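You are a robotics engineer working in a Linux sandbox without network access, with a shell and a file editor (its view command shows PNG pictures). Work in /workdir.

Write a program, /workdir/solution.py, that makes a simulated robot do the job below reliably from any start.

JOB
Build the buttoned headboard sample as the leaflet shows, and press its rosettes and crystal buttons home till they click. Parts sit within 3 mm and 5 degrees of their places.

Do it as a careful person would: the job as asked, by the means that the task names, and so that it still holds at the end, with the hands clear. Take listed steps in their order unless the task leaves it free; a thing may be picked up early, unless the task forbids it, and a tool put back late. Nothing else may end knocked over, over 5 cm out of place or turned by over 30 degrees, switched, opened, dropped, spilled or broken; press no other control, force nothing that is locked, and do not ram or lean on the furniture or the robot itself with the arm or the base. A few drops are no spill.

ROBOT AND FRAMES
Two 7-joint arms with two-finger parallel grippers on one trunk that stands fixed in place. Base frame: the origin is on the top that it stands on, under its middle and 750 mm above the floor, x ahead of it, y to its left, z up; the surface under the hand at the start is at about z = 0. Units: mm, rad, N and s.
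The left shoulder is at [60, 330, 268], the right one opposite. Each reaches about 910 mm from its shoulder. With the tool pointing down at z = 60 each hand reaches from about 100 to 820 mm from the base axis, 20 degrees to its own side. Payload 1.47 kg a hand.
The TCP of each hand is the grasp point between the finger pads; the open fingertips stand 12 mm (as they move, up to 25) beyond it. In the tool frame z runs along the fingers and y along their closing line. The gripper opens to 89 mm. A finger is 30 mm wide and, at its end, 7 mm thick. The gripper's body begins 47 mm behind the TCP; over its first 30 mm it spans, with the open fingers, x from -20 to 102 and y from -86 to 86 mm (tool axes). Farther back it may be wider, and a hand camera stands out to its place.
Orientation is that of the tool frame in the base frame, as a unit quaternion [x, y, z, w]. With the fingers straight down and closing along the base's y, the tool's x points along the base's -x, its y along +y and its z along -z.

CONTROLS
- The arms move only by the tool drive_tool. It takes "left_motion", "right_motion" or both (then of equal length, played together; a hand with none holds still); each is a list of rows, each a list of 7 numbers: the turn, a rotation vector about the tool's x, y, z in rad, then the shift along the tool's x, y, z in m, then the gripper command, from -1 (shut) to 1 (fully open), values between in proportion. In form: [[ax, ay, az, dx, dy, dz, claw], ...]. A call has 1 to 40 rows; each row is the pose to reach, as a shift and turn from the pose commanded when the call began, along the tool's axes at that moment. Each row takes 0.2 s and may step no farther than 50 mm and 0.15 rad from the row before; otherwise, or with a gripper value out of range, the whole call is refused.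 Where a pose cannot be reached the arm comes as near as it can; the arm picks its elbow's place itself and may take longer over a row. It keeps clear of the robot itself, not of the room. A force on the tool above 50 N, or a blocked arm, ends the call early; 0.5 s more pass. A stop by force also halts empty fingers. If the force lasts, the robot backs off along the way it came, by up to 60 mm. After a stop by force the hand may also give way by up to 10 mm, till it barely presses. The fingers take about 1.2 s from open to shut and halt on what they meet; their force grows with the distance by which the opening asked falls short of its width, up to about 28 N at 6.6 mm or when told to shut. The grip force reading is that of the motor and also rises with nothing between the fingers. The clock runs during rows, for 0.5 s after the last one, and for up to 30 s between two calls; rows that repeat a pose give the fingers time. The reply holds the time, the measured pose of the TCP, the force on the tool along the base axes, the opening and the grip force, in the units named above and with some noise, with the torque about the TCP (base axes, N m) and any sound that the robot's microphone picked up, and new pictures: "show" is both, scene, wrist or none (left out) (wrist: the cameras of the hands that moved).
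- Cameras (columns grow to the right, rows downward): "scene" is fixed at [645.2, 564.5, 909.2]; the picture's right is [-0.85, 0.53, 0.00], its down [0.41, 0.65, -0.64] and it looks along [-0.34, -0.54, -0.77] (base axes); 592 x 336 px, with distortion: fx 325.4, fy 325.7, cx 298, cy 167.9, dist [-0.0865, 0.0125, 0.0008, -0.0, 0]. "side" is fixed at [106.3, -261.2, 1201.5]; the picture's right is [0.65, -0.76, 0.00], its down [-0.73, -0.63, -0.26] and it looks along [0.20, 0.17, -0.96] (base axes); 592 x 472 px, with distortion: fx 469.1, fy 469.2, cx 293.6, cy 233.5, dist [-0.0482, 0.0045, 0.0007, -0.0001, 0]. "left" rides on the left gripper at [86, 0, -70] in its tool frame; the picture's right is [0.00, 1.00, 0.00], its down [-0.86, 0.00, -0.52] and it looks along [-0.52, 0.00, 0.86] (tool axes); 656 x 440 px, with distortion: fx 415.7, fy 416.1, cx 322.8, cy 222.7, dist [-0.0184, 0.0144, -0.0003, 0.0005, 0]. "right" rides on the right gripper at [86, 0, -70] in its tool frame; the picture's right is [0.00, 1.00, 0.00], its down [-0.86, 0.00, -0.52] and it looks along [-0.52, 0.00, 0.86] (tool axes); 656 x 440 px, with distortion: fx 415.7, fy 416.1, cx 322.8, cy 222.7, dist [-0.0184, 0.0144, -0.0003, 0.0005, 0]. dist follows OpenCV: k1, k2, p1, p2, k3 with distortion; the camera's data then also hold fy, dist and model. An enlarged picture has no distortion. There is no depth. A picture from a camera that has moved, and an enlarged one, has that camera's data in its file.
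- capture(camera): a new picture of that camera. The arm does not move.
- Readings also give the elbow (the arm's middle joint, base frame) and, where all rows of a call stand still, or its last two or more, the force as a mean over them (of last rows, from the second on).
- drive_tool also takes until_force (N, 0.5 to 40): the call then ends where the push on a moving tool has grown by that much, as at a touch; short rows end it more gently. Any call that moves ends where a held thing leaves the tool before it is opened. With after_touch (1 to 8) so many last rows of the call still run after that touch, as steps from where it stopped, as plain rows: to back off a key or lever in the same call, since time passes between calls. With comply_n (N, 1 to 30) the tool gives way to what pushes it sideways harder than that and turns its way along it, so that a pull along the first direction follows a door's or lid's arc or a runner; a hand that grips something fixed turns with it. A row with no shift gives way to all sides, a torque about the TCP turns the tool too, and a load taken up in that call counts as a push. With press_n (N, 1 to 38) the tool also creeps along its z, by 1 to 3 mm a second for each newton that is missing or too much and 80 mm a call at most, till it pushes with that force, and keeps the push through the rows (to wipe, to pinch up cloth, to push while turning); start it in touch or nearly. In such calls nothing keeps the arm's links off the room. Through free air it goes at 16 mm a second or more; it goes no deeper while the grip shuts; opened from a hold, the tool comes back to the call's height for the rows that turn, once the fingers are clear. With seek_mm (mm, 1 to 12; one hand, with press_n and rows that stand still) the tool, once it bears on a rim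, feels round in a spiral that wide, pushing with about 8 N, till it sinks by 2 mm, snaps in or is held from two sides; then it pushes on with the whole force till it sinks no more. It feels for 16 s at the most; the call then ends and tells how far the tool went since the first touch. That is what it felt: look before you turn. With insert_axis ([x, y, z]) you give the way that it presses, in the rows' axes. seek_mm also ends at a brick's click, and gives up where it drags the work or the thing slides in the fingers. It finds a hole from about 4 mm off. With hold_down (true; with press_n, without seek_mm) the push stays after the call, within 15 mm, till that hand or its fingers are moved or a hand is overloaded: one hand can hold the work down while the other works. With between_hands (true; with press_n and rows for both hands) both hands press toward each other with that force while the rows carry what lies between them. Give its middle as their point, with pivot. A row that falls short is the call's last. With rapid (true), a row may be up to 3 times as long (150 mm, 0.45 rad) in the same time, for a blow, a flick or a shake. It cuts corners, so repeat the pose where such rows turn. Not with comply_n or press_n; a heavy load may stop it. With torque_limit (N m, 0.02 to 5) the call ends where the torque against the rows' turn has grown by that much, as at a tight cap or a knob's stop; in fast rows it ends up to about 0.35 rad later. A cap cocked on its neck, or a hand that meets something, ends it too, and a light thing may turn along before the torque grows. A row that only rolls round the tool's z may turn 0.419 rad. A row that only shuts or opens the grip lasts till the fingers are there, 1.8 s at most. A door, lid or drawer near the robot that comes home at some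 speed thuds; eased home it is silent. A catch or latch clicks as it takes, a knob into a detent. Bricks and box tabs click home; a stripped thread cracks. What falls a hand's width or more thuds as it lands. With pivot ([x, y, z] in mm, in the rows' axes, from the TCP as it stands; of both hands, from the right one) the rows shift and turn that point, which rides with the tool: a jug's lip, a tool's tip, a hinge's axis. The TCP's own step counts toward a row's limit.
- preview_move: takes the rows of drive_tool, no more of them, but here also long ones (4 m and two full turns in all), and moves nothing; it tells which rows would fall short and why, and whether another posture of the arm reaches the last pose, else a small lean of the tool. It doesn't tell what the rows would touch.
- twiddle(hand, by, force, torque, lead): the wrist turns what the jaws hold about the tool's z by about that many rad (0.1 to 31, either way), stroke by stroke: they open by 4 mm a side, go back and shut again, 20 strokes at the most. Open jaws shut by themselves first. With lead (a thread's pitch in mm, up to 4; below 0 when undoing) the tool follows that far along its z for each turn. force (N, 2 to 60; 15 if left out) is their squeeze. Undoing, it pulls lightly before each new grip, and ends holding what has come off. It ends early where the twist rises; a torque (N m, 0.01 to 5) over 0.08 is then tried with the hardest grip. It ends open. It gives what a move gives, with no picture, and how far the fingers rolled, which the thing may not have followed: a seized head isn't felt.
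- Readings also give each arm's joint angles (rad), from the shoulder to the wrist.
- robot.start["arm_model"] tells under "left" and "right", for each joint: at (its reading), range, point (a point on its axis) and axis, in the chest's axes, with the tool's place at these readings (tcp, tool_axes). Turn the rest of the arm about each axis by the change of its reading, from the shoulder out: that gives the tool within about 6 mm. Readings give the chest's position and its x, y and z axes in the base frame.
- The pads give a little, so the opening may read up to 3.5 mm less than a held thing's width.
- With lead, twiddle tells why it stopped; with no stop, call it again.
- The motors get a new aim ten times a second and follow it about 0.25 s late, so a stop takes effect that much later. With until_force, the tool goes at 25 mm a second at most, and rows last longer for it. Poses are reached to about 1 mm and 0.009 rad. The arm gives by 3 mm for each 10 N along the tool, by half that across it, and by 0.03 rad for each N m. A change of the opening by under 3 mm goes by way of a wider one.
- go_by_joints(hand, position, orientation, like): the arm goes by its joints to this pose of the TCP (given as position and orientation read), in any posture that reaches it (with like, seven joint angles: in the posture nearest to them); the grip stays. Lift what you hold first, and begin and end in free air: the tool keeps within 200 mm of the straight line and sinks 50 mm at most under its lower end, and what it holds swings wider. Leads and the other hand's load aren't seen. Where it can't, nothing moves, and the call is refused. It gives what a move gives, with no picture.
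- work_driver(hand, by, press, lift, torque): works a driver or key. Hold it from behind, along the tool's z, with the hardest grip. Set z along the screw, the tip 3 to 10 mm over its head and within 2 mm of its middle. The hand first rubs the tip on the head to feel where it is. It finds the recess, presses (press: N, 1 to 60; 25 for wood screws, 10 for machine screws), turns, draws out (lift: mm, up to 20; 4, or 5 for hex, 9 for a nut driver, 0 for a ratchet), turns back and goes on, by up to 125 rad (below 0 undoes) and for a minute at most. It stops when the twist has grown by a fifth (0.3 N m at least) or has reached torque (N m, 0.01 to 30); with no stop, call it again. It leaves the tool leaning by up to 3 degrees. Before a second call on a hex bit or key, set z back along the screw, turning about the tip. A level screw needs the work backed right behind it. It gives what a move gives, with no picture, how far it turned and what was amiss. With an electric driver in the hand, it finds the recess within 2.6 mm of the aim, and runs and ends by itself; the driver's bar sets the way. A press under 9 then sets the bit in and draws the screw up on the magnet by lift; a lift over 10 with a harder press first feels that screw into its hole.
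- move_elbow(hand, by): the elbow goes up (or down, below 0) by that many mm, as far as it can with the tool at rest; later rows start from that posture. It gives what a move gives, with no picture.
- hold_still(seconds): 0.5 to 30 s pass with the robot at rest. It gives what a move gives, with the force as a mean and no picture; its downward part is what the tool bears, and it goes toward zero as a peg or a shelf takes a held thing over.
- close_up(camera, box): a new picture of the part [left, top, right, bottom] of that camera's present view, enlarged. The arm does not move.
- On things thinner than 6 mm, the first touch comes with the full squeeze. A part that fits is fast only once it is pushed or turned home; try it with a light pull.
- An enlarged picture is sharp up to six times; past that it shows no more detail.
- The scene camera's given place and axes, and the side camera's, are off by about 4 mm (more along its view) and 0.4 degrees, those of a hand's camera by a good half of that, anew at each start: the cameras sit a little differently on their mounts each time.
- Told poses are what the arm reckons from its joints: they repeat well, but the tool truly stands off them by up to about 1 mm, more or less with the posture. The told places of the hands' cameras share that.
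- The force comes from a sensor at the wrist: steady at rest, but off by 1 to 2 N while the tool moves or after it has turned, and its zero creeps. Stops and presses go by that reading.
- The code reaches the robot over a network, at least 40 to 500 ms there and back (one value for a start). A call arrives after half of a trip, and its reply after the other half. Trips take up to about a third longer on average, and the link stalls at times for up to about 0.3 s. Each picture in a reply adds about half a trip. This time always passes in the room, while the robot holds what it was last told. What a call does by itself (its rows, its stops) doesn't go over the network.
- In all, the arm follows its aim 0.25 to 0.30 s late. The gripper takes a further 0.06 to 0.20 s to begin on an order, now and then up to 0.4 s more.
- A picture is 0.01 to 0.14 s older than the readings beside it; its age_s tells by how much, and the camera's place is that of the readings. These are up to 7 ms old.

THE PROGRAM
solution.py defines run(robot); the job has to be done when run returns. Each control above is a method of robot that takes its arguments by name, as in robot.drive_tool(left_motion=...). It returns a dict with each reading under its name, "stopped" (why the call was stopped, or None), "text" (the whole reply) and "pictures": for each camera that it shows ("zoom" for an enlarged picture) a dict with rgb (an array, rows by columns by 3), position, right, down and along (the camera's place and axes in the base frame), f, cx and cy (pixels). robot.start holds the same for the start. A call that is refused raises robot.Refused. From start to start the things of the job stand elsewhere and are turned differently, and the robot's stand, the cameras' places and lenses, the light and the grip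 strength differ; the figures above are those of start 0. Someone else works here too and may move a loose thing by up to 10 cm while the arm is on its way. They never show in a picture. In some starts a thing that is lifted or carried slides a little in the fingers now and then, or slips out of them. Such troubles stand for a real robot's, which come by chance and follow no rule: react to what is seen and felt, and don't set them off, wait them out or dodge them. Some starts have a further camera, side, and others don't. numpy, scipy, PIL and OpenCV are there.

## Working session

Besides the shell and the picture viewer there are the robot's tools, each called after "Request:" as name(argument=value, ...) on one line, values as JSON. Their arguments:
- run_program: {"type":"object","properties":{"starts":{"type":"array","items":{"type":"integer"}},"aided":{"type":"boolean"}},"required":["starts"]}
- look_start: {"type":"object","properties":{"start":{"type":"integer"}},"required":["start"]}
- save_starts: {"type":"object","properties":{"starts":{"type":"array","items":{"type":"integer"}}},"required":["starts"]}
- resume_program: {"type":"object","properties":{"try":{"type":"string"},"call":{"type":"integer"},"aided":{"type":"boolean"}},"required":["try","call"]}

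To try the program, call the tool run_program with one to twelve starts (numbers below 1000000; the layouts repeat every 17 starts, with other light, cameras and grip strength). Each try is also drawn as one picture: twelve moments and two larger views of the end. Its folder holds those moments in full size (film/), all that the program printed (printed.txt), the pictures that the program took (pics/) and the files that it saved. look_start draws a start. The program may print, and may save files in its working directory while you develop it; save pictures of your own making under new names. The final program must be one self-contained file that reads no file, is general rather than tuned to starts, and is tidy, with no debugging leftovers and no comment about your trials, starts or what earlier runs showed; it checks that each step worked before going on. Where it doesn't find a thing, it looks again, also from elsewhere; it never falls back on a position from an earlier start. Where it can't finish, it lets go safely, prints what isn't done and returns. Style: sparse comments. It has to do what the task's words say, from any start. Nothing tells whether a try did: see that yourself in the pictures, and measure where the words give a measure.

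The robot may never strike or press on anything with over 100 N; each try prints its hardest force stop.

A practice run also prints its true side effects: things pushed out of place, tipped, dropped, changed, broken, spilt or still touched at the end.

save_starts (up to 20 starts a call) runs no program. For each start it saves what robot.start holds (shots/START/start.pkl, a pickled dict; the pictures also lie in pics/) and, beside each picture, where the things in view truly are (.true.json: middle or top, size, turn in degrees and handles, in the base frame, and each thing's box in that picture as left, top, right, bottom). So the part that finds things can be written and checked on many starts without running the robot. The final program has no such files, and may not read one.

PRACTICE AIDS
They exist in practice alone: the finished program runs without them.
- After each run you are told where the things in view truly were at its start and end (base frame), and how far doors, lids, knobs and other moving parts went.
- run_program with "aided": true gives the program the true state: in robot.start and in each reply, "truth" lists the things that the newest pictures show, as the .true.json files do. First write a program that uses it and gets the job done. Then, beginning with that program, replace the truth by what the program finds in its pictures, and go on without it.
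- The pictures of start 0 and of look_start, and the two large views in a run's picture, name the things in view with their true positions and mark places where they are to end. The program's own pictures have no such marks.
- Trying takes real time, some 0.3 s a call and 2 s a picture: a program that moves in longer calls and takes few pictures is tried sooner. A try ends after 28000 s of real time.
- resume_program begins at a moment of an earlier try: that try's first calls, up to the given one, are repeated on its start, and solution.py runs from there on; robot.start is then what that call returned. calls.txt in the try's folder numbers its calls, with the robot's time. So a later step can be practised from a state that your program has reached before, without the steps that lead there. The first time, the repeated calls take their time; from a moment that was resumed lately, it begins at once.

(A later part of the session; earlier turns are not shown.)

```bash
cd /workdir && ls && wc -l dev/src/*.py && cat dev/src/j_job.py
```

```text
dev
pics
runs
shots
solution.py
start0
   99 dev/src/a_geometry.py
   83 dev/src/b_parts.py
   53 dev/src/c_hand_shape.py
   65 dev/src/d_view.py
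  112 dev/src/e_fit.py
  174 dev/src/f_find.py
   67 dev/src/g_arm.py
  119 dev/src/h_plan.py
  106 dev/src/i_hand.py
  352 dev/src/j_job.py
 1230 total
# ---------------------------------------------------------------- the job

SURFACE = {'stile': BOARD_TOP, 'rail': BOARD_TOP, 'rosette': FRAME_TOP, 'pink pad': FRAME_TOP, 'teal pad': PAD_TOP - 1,
           'button': PAD_TOP}
ENTRY = {'stile': 29, 'rail': 20, 'rosette': 11, 'pink pad': 18, 'teal pad': 23, 'button': 33}


class Job:
    def __init__(self, robot):
        self.hands = [Hand(robot, 'left'), Hand(robot, 'right')]
        self.board = self.holder = self.leaflet = None
        self.loose, self.seated, self.barred = [], {}, []

    # ------------------------------------------------------------ what is where

    @property
    def room(self):
        """What stands round the work, with the walls behind the leaflet and beside the table."""
        back = self.leaflet.T[0, 3] + 190 if self.leaflet else 680
        side = min(-700, self.board.T[1, 3] - 850) if self.board else -700
        walls = [Part('wall', flat(back, 0)), Part('wall', flat(0, side, 0, -PI / 2))]
        return ROBOT + walls + [part for part in (self.leaflet, self.holder) if part]

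    @property
    def work(self):
        """The board with all that is on it."""
        if not self.board:
            return []
        dowels = [Part('dowel', self.board.T @ flat(x, y)) for x, y in DOWELS]
        return [self.board] + dowels + [Part(part.kind, self.board.T @ part.T) for part in self.seated.values()]

    @property
    def missing(self):
        kinds = [seat.kind for seat in SEATS if seat not in self.seated]
        for part in self.loose + [hand.load for hand in self.hands if hand.load]:
            kinds.remove(part.kind)
        return kinds

    def things(self, without=None):
        return [part for part in self.room + self.work + self.loose if part is not without and part.kind != 'wall']

    def obstacles(self, without=None):
        return Obstacles([part for part in self.room + self.work + self.loose if part is not without])

    def travel(self, hand, T, posture):
        """Brings the hand to T, with the other one out of the way."""
        for other in self.hands:
            if other is not hand:
                self.park(other)
        if not hand.travel(self.obstacles(), T, posture):
            raise Setback('no free way')

    def park(self, hand):
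        if not hand.parked:
            self.rise(hand)
            T = hand.station(60, 320, 130, 330)
            hand.parked = hand.travel(self.obstacles(), T, hand.arm.best_posture(T)[0])

    def rise(self, hand):
        if hand.T[2, 3] < TRAVEL_HEIGHT - 10:
            hand.move(*way_out(hand.T)[1:], until_force=15)

    # ------------------------------------------------------------ looking round

    def survey(self, low, high, skip=()):
        """Pictures that together show the table between the corners, from two sides where they can."""
        spots = lattice(zip((*low, 25), (*high, 25)), 20)
        reach = np.min([np.linalg.norm(spots[:, :2] - hand.arm.shoulder[:2], axis=1) for hand in self.hands], 0)
        spots = spots[(reach < 790) & (reach > 75)]
        obstacles, stops, shows = self.obstacles(), [], []
        for hand in self.hands:
            for _, T, posture in hand.lookouts:
                if obstacles.hand_gap(T, 0) > 15 and not any(np.allclose(T, view.tool, atol=5) for view in skip):
                    stops.append((hand, T, posture))
                    shows.append(in_sight(T @ MOUNT, spots))
        shows, chosen = np.array(shows, float), []
        for turn in range(60):
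            count = shows[chosen].sum(0)
            gain = shows @ np.select([count == 0, count == 1, count == 2], [1.0, 0.3, 0.05], 0)
            if gain.max() > min(18, len(spots) / 12):
                chosen.append(gain.argmax())
            elif chosen and turn < 40:
                chosen.pop(0)
        views = []
        for hand, T, posture in (stops[i] for i in sorted(chosen)):
            try:
                hand.open_to(2)
                self.travel(hand, T, posture)
                views.append(hand.look())
            except Setback:
                continue
        trace('survey', low, high, len(views), 'uncovered', (shows[chosen].sum(0) == 0).mean())  #dbg
        return views

    def calibrate(self, hand):
        """Finds how the hand's camera truly sits, from three looks at the board's holes."""
        options = []
        for yaw, back in product(np.arange(12) * PI / 6, (30, 80, 130)):
            T = pose((*self.board.T[:2, 3] - back * np.array([np.cos(yaw), np.sin(yaw)]), 190), downward(yaw))
            posture, strain = hand.arm.best_posture(T)
            if strain < 1 and self.obstacles().hand_gap(T, 0) > 25:
                options.append((yaw, back, T, posture))
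        marks = np.array([(x, y, BOARD_TOP) for x, y in SOCKETS + DOWELS])
        views, seen, yaws = [], [], []
        while options and len(seen) < 3:
            options.sort(key=lambda o: min([abs(wrap(o[0] - yaw)) for yaw in yaws], default=0) - o[1] / 500)
            yaw, _, T, posture = options.pop()
            try:
                self.travel(hand, T, posture)
            except Setback:
                continue
            view = hand.look()
            board = Part('board', fit([view], [self.board], (9, 9, 0, 0, 0, 0.04))[0] @ self.board.T)
            D, share, _ = fit([view], [board], (3, 3, 5, 0.01, 0.01, 0.01))
            views.append(view)
            if share > 0.55:
                uv = view.pix(apply(D @ board.T, marks))
                shown = sample(view.clear, uv)[:, 0] > 0.99
                seen.append((view, marks[shown], uv[shown]))
                yaws.append(yaw)
        if len(seen) < 2:
            raise Setback("the board can't be made out from near")

        def errors(x):
            hand.offset[:] = twist(x[:6])
            T = self.board.T @ flat(x[6], x[7], 0, x[8])
            return np.concatenate([(view.pix(apply(T, P)) - uv).ravel() for view, P, uv in seen] + [x[:3] / 10, x[3:6] / 0.02])

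        x = least_squares(errors, np.zeros(9), x_scale=[1, 1, 1, 0.003, 0.003, 0.003, 1, 1, 0.01]).x
        hand.offset[:] = twist(x[:6])
        trace('calibrated', hand.name, x[:3], x[3:6] * 1000, np.sqrt((errors(x) ** 2).mean()))  #dbg
        self.board.T = self.board.T @ flat(x[6], x[7], 0, x[8])
        return views

    def table(self):
        if not self.board:
            return (-40, -720), (800, 900)
        return (-40, self.board.T[1, 3] - 640), (self.leaflet.T[0, 3] + 190, self.board.T[1, 3] + 640)

    def take_stock(self, views, low, high):
        """Adds the missing parts that the pictures show."""
        for family in (('pink pad', 'teal pad'), ('stile', 'rail'), ('rosette',), ('button',)):
            wanted = [kind for kind in self.missing if kind in family]
            for part in find(views, wanted, self.things(), low, high) if wanted else ():
                if part.score > 0.3 and part.kind in self.missing:
                    self.loose.append(part)
                trace('  found', part.kind, part.middle, round(part.score, 2), round(part.lean, 2), part in self.loose)  #dbg

    def first_look(self):
        views = []
        for _ in range(2):
            views += self.survey((200, -300), (620, 480), views)
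            boards = find(views, ['board'], ROBOT, (0, -700), (800, 900))
            if boards and boards[0].score > 0.35:
                break
        else:
            raise Setback("the board isn't to be seen")
        self.board = boards[0]
        self.leaflet = find_leaflet(views, self.board)
        for hand in self.hands[::-1]:
            views += self.calibrate(hand)
        views += self.survey(*self.table())
        self.holder = next((part for part in find(views, ['holder'], self.things(), *self.table()) if part.score > 0.3), None)
        trace('board', self.board.T[:3, 3], yaw_of(self.board.T), 'leaflet', self.leaflet.T[:3, 3], 'holder', self.holder and self.holder.middle)  #dbg
        self.take_stock(views, *self.table())
        return views

    def look_again(self, near=None):
        """Forgets where the loose parts near a point were, and finds them anew; failing that, all over the table."""
        areas = [self.table()] * 2 if near is None else [(near[:2] - 230, near[:2] + 230), self.table()]
        views = []
        for low, high in areas:
            low, high = np.maximum(low, self.table()[0]), np.minimum(high, self.table()[1])
            views += self.survey(low, high, views)
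            self.loose = [part for part in self.loose if (part.middle[:2] < low + 30).any() or (part.middle[:2] > high - 30).any()]
            self.take_stock(views, low, high)
            if not self.missing:
                return

    # ------------------------------------------------------------ taking a part

    def choose(self, seat):
        plans = []
        for part in sorted((p for p in self.loose if p.kind == seat.kind), key=lambda p: apart(p.T, self.board.T @ seat.T)):
            plans.append(self.plan(part, seat))
            if plans[-1] and plans[-1].cost < 1.3:
                break
        return min(filter(None, plans), key=lambda plan: plan.cost, default=None)

    def plan(self, part, seat):
        for hand in self.hands:
            hand.reluctance = 0.3 * hand.parked
        around = Obstacles(self.room + [other for other in self.loose if other is not part])
        return best_plan(self.hands, part, self.obstacles(part), around, seat_goals(self.board, seat), self.barred)

    def locate(self, views, part):
        """Fits a loose part to near pictures; tells whether it is there."""
        others = self.things(part)
        span = (6, 6, 5, 0, 0, 0) if part.kind == 'button' else (7, 7, 0, 0, 0, 0 if part.kind in ROUND else 0.05)
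        D, share, count = fit(views, [part], span, others)
        seen = Part(part.kind, D @ part.T)
        alike = resemblance(views[0], views[0].clear, seen, 0.2)
        trace('locate', part.kind, seen.middle, 'moved', seen.middle - part.middle, 'share %.2f alike %.2f n %d' % (share, alike, count))  #dbg
        if share < 0.4 or alike < 0.3:
            return False
        part.T = seen.T
        return True

    def pick(self, plan):
        hand, part = plan.hand, plan.part
        way = way_out(part.T @ inv(plan.grip))
        trace('pick', hand.name, part.kind, part.middle, 'cost %.1f' % plan.cost, 'tilt %.2f' % np.arccos(-way[0][2, 2]), plan.opening, plan.pick_posture)  #dbg
        try:
            self.travel(hand, way[3], plan.pick_posture)
        except Setback:
            self.barred.append((hand, way[0]))
            raise
        hand.open_to(plan.opening)
        views = []
        for stage in (slice(2, 0, -1), slice(0, None, -1)):
            views.append(hand.look())
            if not self.locate(views, part):
                self.rise(hand)
                self.look_again(part.middle)
                raise Setback(f"the {part.kind} isn't where it was")
            way = way_out(part.T @ inv(plan.grip))
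            if len(views) == 2:
                hand.settle(way[1], 1.0)
            if hand.move(*way[stage], step=5 if len(views) == 1 else 2.5, until_force=5):
                self.barred.append((hand, way[0]))
                raise Setback(f'the hand met something on its way to the {part.kind}')
        grip = inv(hand.T) @ part.T
        trace('at grasp', (inv(way[0]) @ hand.T)[:3, 3])  #dbg
        hand.open_to(0)
        self.loose.remove(part)
        if abs(hand.opening - part.shape.size[1] + 1) > 3:
            raise Setback(f'the fingers closed to {hand.opening} mm on the {part.kind}')
        hand.sounds.clear()
        hand.load = Part(part.kind, centred(part.kind, grip))
        if hand.move(way[1], step=5, until_force=12) or hand.move(*way[2:], until_force=12):
            raise Setback(f'the {part.kind} caught on something')

    def check_grip(self, hand, view):
        """Finds how the load sits in the fingers."""
        held = Part(hand.load.kind, view.tool @ hand.load.T)
        span = {'button': (4, 1.5, 3, 0.08, 0.12, 0), 'rosette': (6, 1.5, 4, 0.02, 0.1, 0)}.get(held.kind, (8, 1.5, 4, 0.02, 0.1, 0.015))
        D, share, count = fit([view], [held], span, frame=pose(held.middle, view.tool[:3, :3]))
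        grip = inv(view.tool) @ D @ held.T
        trace('in hand', held.kind, Part(held.kind, grip).middle - hand.load.middle, 'turn', Rotation.from_matrix(grip[:3, :3] @ hand.load.T[:3, :3].T).as_rotvec() * 1000, 'share %.2f n %d' % (share, count))  #dbg
        if share > 0.4:
            hand.load.T = grip
        return share > 0.4

    # ------------------------------------------------------------ seating a part

    def track(self, view, hiding=()):
        """The board's pose as this picture has it."""
        work = self.work
        D, share, count = fit([view], work, (4, 4, 2, 0.008, 0.008, 0.015), work + self.loose + list(hiding), pose(view.tool[:3, 3] * (1, 1, 0)))
        T = D @ self.board.T
        trace('track', T[:3, 3] - self.board.T[:3, 3], turn_between(self.board.T, T) * 1000, 'share %.2f n %d' % (share, count))  #dbg
        if share < 0.35:
            raise Setback("the board isn't where it was")
        self.board.T = flat(*T[:2, 3], 0, yaw_of(T))
        return T

    def put(self, plan, seat):
        hand, kind = plan.hand, seat.kind
        local = inv(self.board.T) @ plan.goal
        self.travel(hand, way_out(plan.goal @ inv(plan.grip))[3], plan.put_posture)
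        hand.move(raised(plan.goal @ inv(hand.load.T), ENTRY[kind] + 40), until_force=8, step=5)
        view = hand.look()
        self.check_grip(hand, view)
        goal = self.track(view, [Part(kind, view.tool @ hand.load.T)]) @ local
        self.insert(hand, kind, goal @ inv(hand.load.T))
        hand.load = None
        hand.open_to(seat.shape.size[1] + 10)
        hand.move(raised(hand.T, 20), step=5)
        hand.move(raised(hand.T, 60))
        part = self.inspect(hand, seat, local)
        if kind in ROUND:
            self.press(hand, seat, part)
        self.seated[seat] = part
        self.rise(hand)

    def insert(self, hand, kind, T):
        """Lowers the load toward the tool pose T, giving way to the chamfers that it meets."""
        fingers = apply(T, finger_points(round(hand.opening)))[:, 2].min()
        release = max(SURFACE[kind] + 1 - fingers, 2.5 if kind in ROUND else -1)
        hand.move(raised(T, ENTRY[kind] + 6), step=10)
        hand.settle(raised(T, ENTRY[kind] + 6))
        rest = hand.force
        for _ in range(6):
            touched = hand.move(raised(T, release), step=1.2, until_force=4)
            height, push = hand.T[2, 3] - T[2, 3], hand.force - rest
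            trace('insert', kind, 'off', (hand.T[:2, 3] - T[:2, 3]), 'height %.1f release %.1f' % (height, release), 'push', push, touched, hand.sounds)  #dbg
            if not touched or height < release + 2.5:
                return
            sideways = np.linalg.norm(push[:2])
            T = pose((*push[:2] / max(sideways, 1) * 0.8 + hand.T[:2, 3] - T[:2, 3], 0)) @ T
            hand.move(raised(T, height + 2.5))

    def inspect(self, hand, seat, local):
        """Looks how the part sits on the board; gives it in the board's axes."""
        view = hand.look()
        board = self.track(view, [Part(seat.kind, self.board.T @ local)])
        part = Part(seat.kind, board @ local)
        D, share, count = fit([view], [part], (3, 3, 3, 0.03, 0.03, 0 if seat.kind in ROUND else 0.02), self.work)
        off = inv(board) @ D @ part.T
        trace('inspect', seat.kind, off[:3, 3] - local[:3, 3], turn_between(local, off) * 1000, 'share %.2f n %d' % (share, count), hand.sounds)  #dbg
        return Part(seat.kind, local if seat.kind in ROUND else flat(*off[:2, 3], local[2, 3], yaw_of(off)))

    def press(self, hand, seat, part):
        top = apply(self.board.T @ part.T, (0, 0, part.shape.size[2] + fingertip(0)))
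        T = pose(top, downward(yaw_of(hand.T) + PI))
        hand.open_to(0)
        hand.move(raised(T, 18))
        rest = hand.force
        hand.move(raised(T, -3), step=1, until_force=10)
        trace('press', 'height %.1f' % (hand.T[2, 3] - T[2, 3]), hand.force - rest, hand.sounds)  #dbg
        hand.move(raised(hand.T, 10), step=5)

    def fill(self, seat):
        for _ in range(4):
            try:
                if seat.kind in self.missing and not any(part.kind == seat.kind for part in self.loose):
                    self.look_again()
                plan = self.choose(seat)
                if not plan:
                    return False
                self.pick(plan)
                self.put(plan, seat)
                return True
            except Setback as setback:
                print(f'{seat.kind}: {setback}')
                for hand in self.hands:
                    if hand.load:
                        return False
                    hand.open_to(max(hand.opening, 40))
                    self.rise(hand)
        return False


def run(robot):
    job = Job(robot)
    job.first_look()
    for seat in SEATS:
        if not job.fill(seat):
            print('not done:', seat.kind)
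            break
    for hand in job.hands:
        job.park(hand)
```

```bash
cd /workdir && cat dev/src/i_hand.py dev/src/h_plan.py dev/debug.py dev/build.sh
```

```text
# ---------------------------------------------------------------- moving a hand

class Setback(Exception):
    """A step went otherwise than it should; the job looks again and tries anew."""


class Hand:
    def __init__(self, robot, name):
        self.robot, self.name = robot, name
        self.arm = Arm(robot.start['arm_model'][name], robot.start['chest position'])
        self.side = np.sign(self.arm.shoulder[1])
        self.offset = np.eye(4)
        self.claw, self.load, self.sounds, self.parked, self.reluctance = 1.0, None, [], False, 0.0
        self.read(robot.start)

    def read(self, reply):
        def get(key):
            return np.array(reply[f'{self.name}_{key}'], float)

        self.T = pose(get('position'), Rotation.from_quat(get('orientation')).as_matrix())
        self.joints, self.force, self.opening = get('joint angles'), get('ft_force'), float(get('opening'))
        self.stopped = reply.get('stopped')
        self.sounds += [sound for sound in ('pop', 'snap') if sound in str(reply.get('heard', ''))]
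        if self.load and self.opening < self.load.shape.size[1] - 6:
            kind, self.load = self.load.kind, None
            raise Setback(f'the {kind} slipped out')

    def move(self, *poses, step=30.0, **options):
        """Goes straight from pose to pose; tells whether it was stopped."""
        rows, last = [], self.T
        for T in poses:
            shift, turn = T[:3, 3] - last[:3, 3], turn_between(last, T)
            count = int(max(np.linalg.norm(shift) / step, np.linalg.norm(turn) / 0.1)) + 1
            for share in np.arange(1, count + 1) / count:
                row = inv(self.T) @ pose(last[:3, 3] + share * shift, last[:3, :3] @ Rotation.from_rotvec(share * turn).as_matrix())
                rows.append([*Rotation.from_matrix(row[:3, :3]).as_rotvec().tolist(), *(row[:3, 3] / 1000).tolist(), self.claw])
            last = T
        self.parked = False
        self.read(self.robot.drive_tool(**{f'{self.name}_motion': rows[:40]}, **options))
        if len(rows) > 40 and not self.stopped:
            return self.move(poses[-1], step=step, **options)
        return bool(self.stopped)

    def settle(self, T, within=0.5):
        for _ in range(4):
            if apart(self.T, T) < within and np.linalg.norm(turn_between(self.T, T)) < 0.008 * within:
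                return
            self.move(pose(self.T[:3, 3] + 0.8 * (T[:3, 3] - self.T[:3, 3]), T[:3, :3]))

    def open_to(self, opening):
        claw = float(np.clip(2 * opening / FULL_OPENING - 1, -1, 1))
        if claw != self.claw:
            self.claw = claw
            self.move(self.T)

    def look(self):
        picture = self.robot.capture(camera=self.name)['pictures'][self.name]
        return View(picture, self.offset, self.opening)

    def free_way(self, obstacles, start, end):
        """Whether the hand and its load stay clear while the joints turn evenly from one posture to the other."""
        count = int(np.abs(end - start).max() / 0.12) + 3
        _, _, axes, places = self.arm.joints_at(np.linspace(start, end, count))
        if places[:, 2].min() < min(places[0, 2], places[-1, 2]) - 40:
            return False
        points = np.vstack([finger_points(round(self.opening))[::5], body_points(round(self.opening))]
                           + ([apply(self.load.T, self.load.shape.cloud)] if self.load else []))
        gaps = [obstacles.gap(apply(pose(p, R), points)) for p, R in zip(places, axes)]
        return min(gaps) >= min(gaps[0] - 3, gaps[-1] - 3, 15)

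    def swing(self, T, posture):
        try:
            reply = self.robot.go_by_joints(hand=self.name, position=T[:3, 3].tolist(), like=posture.tolist(),
                                            orientation=Rotation.from_matrix(T[:3, :3]).as_quat().tolist())
        except self.robot.Refused as refusal:
            trace('refused', T[:3, 3], posture, refusal)  #dbg
            return False
        self.parked = False
        self.read(reply)
        return not self.stopped

    def travel(self, obstacles, T, posture):
        """Goes to T by the joints, over a stop on the way if need be; tells whether it got there."""
        if self.free_way(obstacles, self.joints, posture) and self.swing(T, posture):
            return True
        middle = (self.joints + posture) / 2
        for _, U, between in sorted(self.lookouts, key=lambda stop: np.abs(stop[2] - middle).sum())[:25]:
            if self.free_way(obstacles, self.joints, between) and self.free_way(obstacles, between, posture):
                trace('via', U[:3, 3])  #dbg
                if self.swing(U, between) and self.swing(T, posture):
                    return True
        return False

    def station(self, bearing, distance, turn, height=300.0):
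        """A pose given from the shoulder, with angles counted away from the other arm."""
        bearing, turn = self.side * np.radians([bearing, turn])
        return pose((*self.arm.shoulder[:2] + distance * np.array([np.cos(bearing), np.sin(bearing)]), height), downward(bearing + turn))

    @cached_property
    def lookouts(self):
        """Easy places high over the table, as (strain, pose, posture)."""
        poses = [self.station(*place) for place in product(range(-75, 106, 15), (300, 380, 460), range(30, 360, 30))]
        stops = [(*self.arm.best_posture(T), T) for T in poses if T[0, 3] < 520]
        return [(strain, T, posture) for posture, strain, T in stops if strain < 1]


# ---------------------------------------------------------------- choosing grasps

TRAVEL_HEIGHT = 160.0
BITES = {'stile': (15, 8.5), 'rail': (15, 8.5), 'rosette': (14, 9), 'pink pad': (15,), 'teal pad': (15,), 'button': (5.5,)}


@dataclass
class Plan:
    """How a hand takes a part and where it puts it; `grip` is the part's pose in the tool's axes."""
    hand: object
    part: Part
    grip: np.ndarray
    opening: float
    goal: np.ndarray
    pick_posture: np.ndarray
    put_posture: np.ndarray
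    cost: float


def way_out(T):
    """From a grasp: up, back along the fingers, and up to the height of travel."""
    lifted = raised(T, 30)
    backed = lifted @ pose((0, 0, -50))
    return [T, lifted, backed, raised(backed, max(0, TRAVEL_HEIGHT - backed[2, 3]))]


def grips(part):
    """Ways to hold the part, as (awkwardness, its pose in the tool's axes), the plainest first."""
    _, width, height = part.shape.size
    across = np.arctan2(part.T[2, 1], part.T[2, 0])
    spins = across + np.arange(24) * PI / 12 if part.kind in ROUND else (0, PI)
    shifts = (0,) if part.kind == 'rosette' else (0, -7, 7) if part.kind == 'button' else (0, -15, 15, -30, 30, -45, 45)
    tilts = (0, -0.15, 0.15, -0.3, 0.3, -0.45, 0.45) + (-0.6, 0.6) * (part.kind == 'button')
    ways = []
    for spin, tilt, shift, bite in product(spins, tilts, shifts, BITES[part.kind]):
        R = downward(spin, tilt)
        if part.kind == 'button':
            tip = np.array([0, 0, BUTTON_HEAD]) + R @ (shift, 0, bite + abs(tilt) * 2)
        else:
            tip = np.array([shift, 0, height - bite + FINGER_HALF * abs(np.sin(tilt))])
        tool = pose(tip - fingertip(width) * R[:, 2], R)
        slant = np.arccos(np.clip(-(part.T @ tool)[2, 2], -1, 1))
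        low = apply(part.T @ tool, finger_points(round(width)))[:, 2].min()
        if slant < 1.0 and low > 1.5:
            awkward = 4 * abs(tilt) + 1.5 * slant + abs(shift) / (12 if part.kind == 'button' else 30)
            ways.append((awkward + (BITES[part.kind][0] - bite) / 6, inv(tool)))
    return sorted(ways, key=lambda way: way[0])


def centred(kind, grip):
    """The grip once the closing fingers have squared the part up between them."""
    middle = Part(kind, grip).middle
    face = grip[1, :3] * ((1, 1, 0) if kind in ROUND else (0, 1, 0))
    turn = Rotation.from_rotvec(np.cross(grip[:3, :3] @ face / np.linalg.norm(face), (0, 1, 0))).as_matrix()
    return pose(middle * (1, 0, 1), turn) @ pose(-middle) @ grip


def cramped(gap):
    return np.inf if gap < 1.2 else 3 * max(0.0, 1 - gap / 9) ** 2


def pick_room(obstacles, part, grip):
    """The cost of the lack of room for this grasp, and the opening to come in with."""
    way, width = way_out(part.T @ inv(grip)), round(part.shape.size[1])
    options = [(cramped(obstacles.hand_gap(way[0], width + more)) + cost, width + more) for more, cost in ((16, 0), (11, 0.3), (6, 1))]
    cost, opening = min(options)
    if np.isfinite(cost):
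        steps = [raised(way[0], 15), way[1], way[2], way[3]]
        cost = max(cost, cramped(min(obstacles.hand_gap(T, opening) for T in steps)))
        cost += cramped(8 + min(obstacles.gap(apply(T @ grip, part.shape.cloud)) for T in steps[1:]))
    return cost, opening


def put_choice(arm, obstacles, kind, grip, goals):
    """The cheapest of the goals (cost, pose) for a part held like this: (cost, pose, posture)."""
    best, width = (np.inf, None, None), round(SHAPES[kind].size[1])
    for cost, goal in goals:
        if cost < best[0] - 0.3:
            T = goal @ inv(grip)
            posture, strain = arm.best_posture(way_out(T)[-1], T)
            if cost + strain < min(best[0], 6):
                cost += strain + cramped(min(obstacles.hand_gap(step, width + 10) for step in way_out(T)))
                best = min(best, (cost, goal, posture), key=lambda option: option[0])
    return best


def best_plan(hands, part, pick_obstacles, put_obstacles, goals, barred=()):
    """The cheapest way to bring the part to one of the poses that goals(hand, grip) offers, or None."""
    best = None
    for (awkward, grip), hand in product(grips(part), hands):
        limit = best.cost - 0.1 if best else 16
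        if awkward > limit:
            break
        T = part.T @ inv(grip)
        if any(hand is other and apart(T, U) < 12 and np.linalg.norm(turn_between(T, U)) < 0.1 for other, U in barred):
            continue
        posture, strain = hand.arm.best_posture(way_out(T)[-1], T)
        cost = awkward + strain + hand.reluctance
        if strain > 6 or cost > limit:
            continue
        room, opening = pick_room(pick_obstacles, part, grip)
        if cost + room < limit:
            more, goal, put_posture = put_choice(hand.arm, put_obstacles, part.kind, grip, goals(hand, grip))
            if cost + room + more < limit:
                best = Plan(hand, part, grip, opening, goal, posture, put_posture, cost + room + more)
    return best


def seat_goals(board, seat):
    """A seat's poses that look alike; those come first in which the camera hangs over the board's inside."""
    def goals(_, grip):
        spins = np.arange(12) * PI / 6 if seat.kind in ROUND else (0, PI)
        poses = [board.T @ seat.T @ flat(0, 0, 0, spin) for spin in spins]
        inward = board.T[:2, 3] - poses[0][:2, 3]
        costs = [abs(0.3 + (T @ inv(grip))[:2, 0] @ inward / 160) * (0.7 if seat.kind in ROUND else 0) for T in poses]
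        return sorted(zip(costs, poses), key=lambda goal: goal[0])
    return goals




# ---- dev only
np.set_printoptions(precision=1, suppress=True, linewidth=200)
_state = {'calls': 0, 'pics': 0, 'clock': 0}
def trace(*a):
    print(f"[{_state['calls']}]", *a)
class _Spy:
    def __init__(s, r): s.r = r; s.start = r.start; s.Refused = r.Refused
    def __getattr__(s, n):
        def f(**kw):
            o = getattr(s.r, n)(**kw); _state['calls'] += 1
            if o.get('heard'): trace('HEARD', o['heard'])
            st = o.get('stopped')
            if st and 'until_force' not in kw: trace('STOPPED', n, st[:200])
            elif st and not _state.get(st[:12]): _state[st[:12]] = 1; trace('stop text:', st[:200])
            return o
        return f
_run = run
def run(robot):
    import time; t0 = time.process_time()
    _run(_Spy(robot)); print('cpu %.0f' % (time.process_time() - t0))
#!/bin/bash
# build.sh [extra files...] : solution.py = src/*.py + extras ; build.sh final : strips #dbg lines
cd /workdir; cat dev/src/*.py > dev/sol.py
if [ "$1" = final ]; then grep -v '#dbg$' dev/sol.py > solution.py; else cat dev/sol.py "$@" > solution.py; fi
echo 'def trace(*a): print(*a)' >> dev/sol.py
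```

```bash
cd /workdir && cat dev/src/a_geometry.py dev/src/b_parts.py dev/src/c_hand_shape.py dev/src/d_view.py
```

```text
"""Builds the buttoned headboard sample: stiles, rails, rosettes, pads and crystal buttons, in the leaflet's order."""
from dataclasses import dataclass
from functools import cached_property, lru_cache
from itertools import product

import cv2
import numpy as np
from scipy.ndimage import gaussian_filter1d, maximum_filter1d
from scipy.optimize import least_squares
from scipy.spatial.transform import Rotation

PI = np.pi


# ---------------------------------------------------------------- poses

def rz(a):
    c, s, o = np.cos(a), np.sin(a), np.zeros(np.shape(a))
    return np.stack([c, -s, o, s, c, o, o, o, o + 1], -1).reshape(np.shape(a) + (3, 3))


def ry(a):
    c, s, o = np.cos(a), np.sin(a), np.zeros(np.shape(a))
    return np.stack([c, o, s, o, o + 1, o, -s, o, c], -1).reshape(np.shape(a) + (3, 3))


def wrap(a):
    return (a + PI) % (2 * PI) - PI


def pose(p=(0, 0, 0), R=np.eye(3)):
    T = np.eye(4)
    T[:3, :3], T[:3, 3] = R, p
    return T


def flat(x, y, z=0.0, yaw=0.0):
    return pose((x, y, z), rz(yaw))


def twist(d):
    return pose(d[:3], Rotation.from_rotvec(d[3:]).as_matrix())


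def square_up(axes):
    u, _, vt = np.linalg.svd(np.array(axes, float).T)
    return u @ vt


def inv(T):
    return pose(-T[:3, :3].T @ T[:3, 3], T[:3, :3].T)


def apply(T, P):
    return np.asarray(P, float) @ T[:3, :3].T + T[:3, 3]


def raised(T, by):
    return pose((0, 0, by)) @ T


def yaw_of(T):
    return np.arctan2(T[1, 0], T[0, 0])


def turn_between(A, B):
    return Rotation.from_matrix(A[:3, :3].T @ B[:3, :3]).as_rotvec()


def apart(A, B):
    return np.linalg.norm(A[:2, 3] - B[:2, 3])


def downward(yaw, tilt=0.0):
    """Tool axes with the fingers down; a positive tilt lowers the camera."""
    return rz(yaw) @ ry(-tilt) @ np.diag([-1.0, 1.0, -1.0])


def box(xs, ys, zs):
    return np.array(list(product(xs, ys, zs)), float)


def lattice(spans, step):
    return box(*[np.linspace(a, b, int(np.ceil(abs(b - a) / step)) + 1) for a, b in spans])


def slab(length, width, *zs):
    return box((-length / 2, length / 2), (-width / 2, width / 2), zs)


def ring(r, z, x=0.0, y=0.0, n=24):
    a = np.arange(n) * 2 * PI / n
    return np.stack([x + r * np.cos(a), y + r * np.sin(a), np.full(n, float(z))], 1)


def turned(*profile, x=0.0, y=0.0):
    return np.vstack([ring(r, z, x, y) for r, z in profile])


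# ---------------------------------------------------------------- the parts

@dataclass
class Shape:
    """A thing in its own axes (origin under its middle, x along it): convex solids, and rims (x, y, z, radius)."""
    solids: tuple = ()
    rims: tuple = ()

    @cached_property
    def points(self):
        return np.vstack(self.solids)

    @cached_property
    def size(self):
        return np.ptp(self.points, axis=0)

    @cached_property
    def bounds(self):
        """For each solid its box's middle, half size and the radius of its upright edges."""
        halves = [np.ptp(solid, axis=0) / 2 for solid in self.solids]
        return [(solid.min(0) + half, half, half[0] * (len(solid) >= 48)) for solid, half in zip(self.solids, halves)]

    @cached_property
    def cloud(self):
        cuts = [lattice(zip(middle - half, middle + half), 12) for middle, half, radius in self.bounds if not radius]
        return np.vstack(cuts or [self.points[::2]])


BOARD_TOP, FRAME_TOP, DOWEL_TOP, PAD_TOP, PAD_DIMPLE, BUTTON_HEAD = 18.0, 36.0, 47.0, 43.0, 18.3, 40.25
DOWELS = list(product((-99.0, 99.0), (-129.0, 129.0)))
SOCKETS = list(product((38.0, -38.0), (-84.75, -28.25, 28.25, 84.75)))
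PAD = Shape((np.vstack([slab(164, 56, 0, 14), slab(163, 52, 18.5), slab(157, 44, 22.5), slab(146, 32, 25)]),),
            ((-38, 0, PAD_DIMPLE, 4.65), (38, 0, PAD_DIMPLE, 4.65)))
SHAPES = {
    'board': Shape((slab(230, 290, 1, BOARD_TOP),), tuple((x, y, BOARD_TOP, 3.5) for x, y in SOCKETS)),
    'dowel': Shape((turned((4, BOARD_TOP), (4, DOWEL_TOP - 3), (2.5, DOWEL_TOP)),)),
    'stile': Shape((slab(230, 32, 0, 9), slab(166, 32, 9, 18)), ((-99, 0, 9, 5), (99, 0, 9, 5))),
    'rail': Shape((slab(290, 32, 9, 18), slab(226, 32, 0, 9)), ((-129, 0, 18, 5), (129, 0, 18, 5))),
    'rosette': Shape((turned((14, 0), (14, 14), (13.2, 18)),), ((0, 0, 18, 13.2), (0, 0, 18, 10.7))),
    'pink pad': PAD,
    'teal pad': PAD,
    'button': Shape((turned((7.5, 31), (15, 37), (15, 43.5), (10, 47.5), (4, 49)), turned((3, 0), (3, 31))),
                    ((0, 0, 43.5, 15), (0, 0, 43.5, 13.8))),
    'holder': Shape((slab(350, 40, 1, 26.5),), tuple((44 * i - 154, 0, 26.5, 4) for i in range(8))),
    'leaflet': Shape((box((0, 3), (-210, 210), (0, 310)),)),
    'arm base': Shape((turned((63, 0), (63, 12)), turned((57, 0), (57, 330)), box((-125, -40), (-16, 16), (20, 60)))),
    'mast foot': Shape((turned((46, 0), (46, 102)), box((-130, 71), (-26, 26), (102, 122)))),
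    'mast': Shape((turned((24, 0), (24, 700)),)),
    'wall': Shape((box((0, 300), (-2000, 2000), (-100, 1500)),)),
}
ROUND = ('rosette', 'button')


@dataclass(eq=False)
class Part:
    kind: str
    T: np.ndarray
    score: float = 0.0

    @property
    def shape(self):
        return SHAPES[self.kind]

    @property
    def middle(self):
        return apply(self.T, (0, 0, BUTTON_HEAD if self.kind == 'button' else self.shape.size[2] / 2))

    @property
    def lean(self):
        return np.arccos(np.clip(self.T[2, 2], -1, 1))


# Where each part belongs in the board's axes, in the leaflet's order.
SEATS = ([Part('stile', flat(0, y, BOARD_TOP)) for y in (129, -129)]
         + [Part('rail', flat(x, 0, BOARD_TOP, PI / 2)) for x in (99, -99)]
         + [Part('rosette', flat(x, y, FRAME_TOP)) for x, y in DOWELS]
         + [Part('pink pad', flat(0, y, BOARD_TOP)) for y in (84.75, -84.75)]
         + [Part('teal pad', flat(0, y, BOARD_TOP)) for y in (28.25, -28.25)]
         + [Part('button', flat(x, y, 6)) for x, y in SOCKETS])
ROBOT = [Part('arm base', flat(60, 330)), Part('arm base', flat(60, -330)), Part('mast foot', flat(0, 0)),
         Part('mast', pose((0, 0, 120), ry(-0.33)))]


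# ---------------------------------------------------------------- the hand's shape, and room for it

MOUNT = pose((85.7, 0, -70.26), square_up([(0, 1, 0), (-0.856, 0, -0.517), (-0.517, 0, 0.856)]))
FULL_OPENING, FINGER_HALF = 89.0, 15.5


def fingertip(opening):
    """How far the fingertips stand beyond the TCP; they swing on links 55 mm long."""
    return np.sqrt(55.0 ** 2 - (opening / 2 - 9.0) ** 2) - 30.0


def finger_blocks(opening, layers=((FINGER_HALF, 7.5, 0, 50), (9, 15, 9, 55))):
    tip = fingertip(opening)
    return [((-half, half), (side * opening / 2, side * (opening / 2 + thick)), (tip - top, tip - low))
            for side in (-1, 1) for half, thick, low, top in layers]


@lru_cache(None)
def finger_points(opening):
    return np.vstack([lattice(block, 8) for block in finger_blocks(opening)])


@lru_cache(None)
def body_points(opening):
    blocks = finger_blocks(opening, ((17, 26, 46, 70),)) + [
        ((-20, 20), (-60, 60), (-77, -47)), ((-36, 36), (-52, 52), (-150, -77)), ((62, 103), (-23, 23), (-100, -59))]
    return np.vstack([lattice(block, 24) for block in blocks] + [turned((45, -130), (58, -170), (58, -230), (58, -290))[::2]])


class Obstacles:
    def __init__(self, parts):
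        solids = [(inv(part.T @ pose(middle)), half, radius) for part in parts for middle, half, radius in part.shape.bounds]
        self.into, self.half, self.radius = (np.array(column) for column in zip(*solids))

    def distances(self, points, which):
        into, radius = self.into[which], self.radius[which, None]
        out = np.abs(points @ into[:, :3, :3].transpose(0, 2, 1) + into[:, None, :3, 3]) - self.half[which, None]
        x, y, z = out[..., 0] + radius, out[..., 1] + radius, out[..., 2]
        side = np.hypot(np.maximum(x, 0), np.maximum(y, 0)) + np.minimum(np.maximum(x, y), 0) - radius
        return np.hypot(np.maximum(side, 0), np.maximum(z, 0)) + np.minimum(np.maximum(side, z), 0)

    def gap(self, points):
        """How near the points come to any obstacle; 40 mm counts as far."""
        middle = points.mean(0)
        near = self.distances(middle[None], slice(None))[:, 0] < np.linalg.norm(points - middle, axis=1).max() + 40
        return self.distances(points, near).min(initial=40.0)

    def hand_gap(self, T, opening):
        """Room for the hand at T; its body needs more of it than the fingers do."""
        body = apply(T, body_points(opening))
        return min(self.gap(apply(T, finger_points(opening))), self.gap(body) - 3, body[:, 2].min() - 8)


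# ---------------------------------------------------------------- pictures

class View:
    """A hand camera's picture. `offset` (how the camera truly sits on its mount) is shared with the hand."""

    def __init__(self, picture, offset, opening):
        self.rgb, self.offset, self.opening = picture['rgb'], offset, opening
        self.told = pose(picture['position'], square_up([picture[k] for k in ('right', 'down', 'along')]))
        self.tool = self.told @ inv(MOUNT)
        self.f = np.array([picture['f'], picture.get('fy', picture['f'])])
        self.centre = np.array([picture['cx'], picture['cy']])
        self.lens = picture.get('dist', np.zeros(5))
        self.layers = {}

    @property
    def T(self):
        return self.told @ self.offset

    def pix(self, X):
        d = apply(inv(self.T), X)
        depth = np.maximum(d[..., 2], 5.0)
        x, y = d[..., 0] / depth, d[..., 1] / depth
        k1, k2, p1, p2, k3 = self.lens
        r = np.minimum(x * x + y * y, 1.5)
        gain = 1 + r * (k1 + r * (k2 + r * k3))
        x1, y1 = np.clip(x, -1.2, 1.2), np.clip(y, -1.2, 1.2)
        bent = np.stack([x * gain + 2 * p1 * x1 * y1 + p2 * (r + 2 * x1 * x1),
                         y * gain + p1 * (r + 2 * y1 * y1) + 2 * p2 * x1 * y1], -1)
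        return bent * self.f + self.centre

    def hull(self, X):
        return cv2.convexHull(np.clip(self.pix(X), -20000, 20000).astype(np.float32))[:, 0]

    @cached_property
    def clear(self):
        """Where the picture shows the room and not the fingers."""
        mask = np.ones(self.rgb.shape[:2], np.float32)
        for block in finger_blocks(self.opening):
            cv2.fillConvexPoly(mask, np.round(self.hull(apply(self.tool, box(*block)))).astype(np.int32), 0)
        return cv2.erode(mask, np.ones((7, 7)), borderValue=0)

    @cached_property
    def tones(self):
        """Per pixel: log brightness, and how much redder and yellower it is than the grey table."""
        r, g, b = np.log(cv2.GaussianBlur(self.rgb.astype(np.float32), (0, 0), 0.7) + 8).transpose(2, 0, 1)
        tint = cv2.GaussianBlur(np.dstack([r - g, g - b]), (0, 0), 1) - np.float32([0.035, 0.08])
        grey = (np.abs(tint) < (0.06, 0.09)).all(2) & (g > 4.2) & (r < 5.5)
        if grey.mean() > 0.05:
            tint -= np.median(tint[grey], axis=0)
        return (r + g + b) / 3, tint

    @cached_property
    def slopes(self):
        fine, level = (cv2.GaussianBlur(self.rgb.astype(np.float32), (0, 0), blur) + 8 for blur in (0.6, 5))
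        mix = np.float32([[1 / 3, 1 / 3, 1 / 3], [2, -2, 0], [0, 2, -2]])
        return [cv2.transform(cv2.Sobel(fine, cv2.CV_32F, dx, 1 - dx) / (8 * level), mix) for dx in (1, 0)]


def sample(image, uv):
    uv = np.asarray(uv, np.float32)
    if not len(uv):
        return np.zeros((0, 1) + image.shape[2:])
    return cv2.remap(image, uv if uv.ndim == 3 else uv[:, None], None, cv2.INTER_LINEAR)
```

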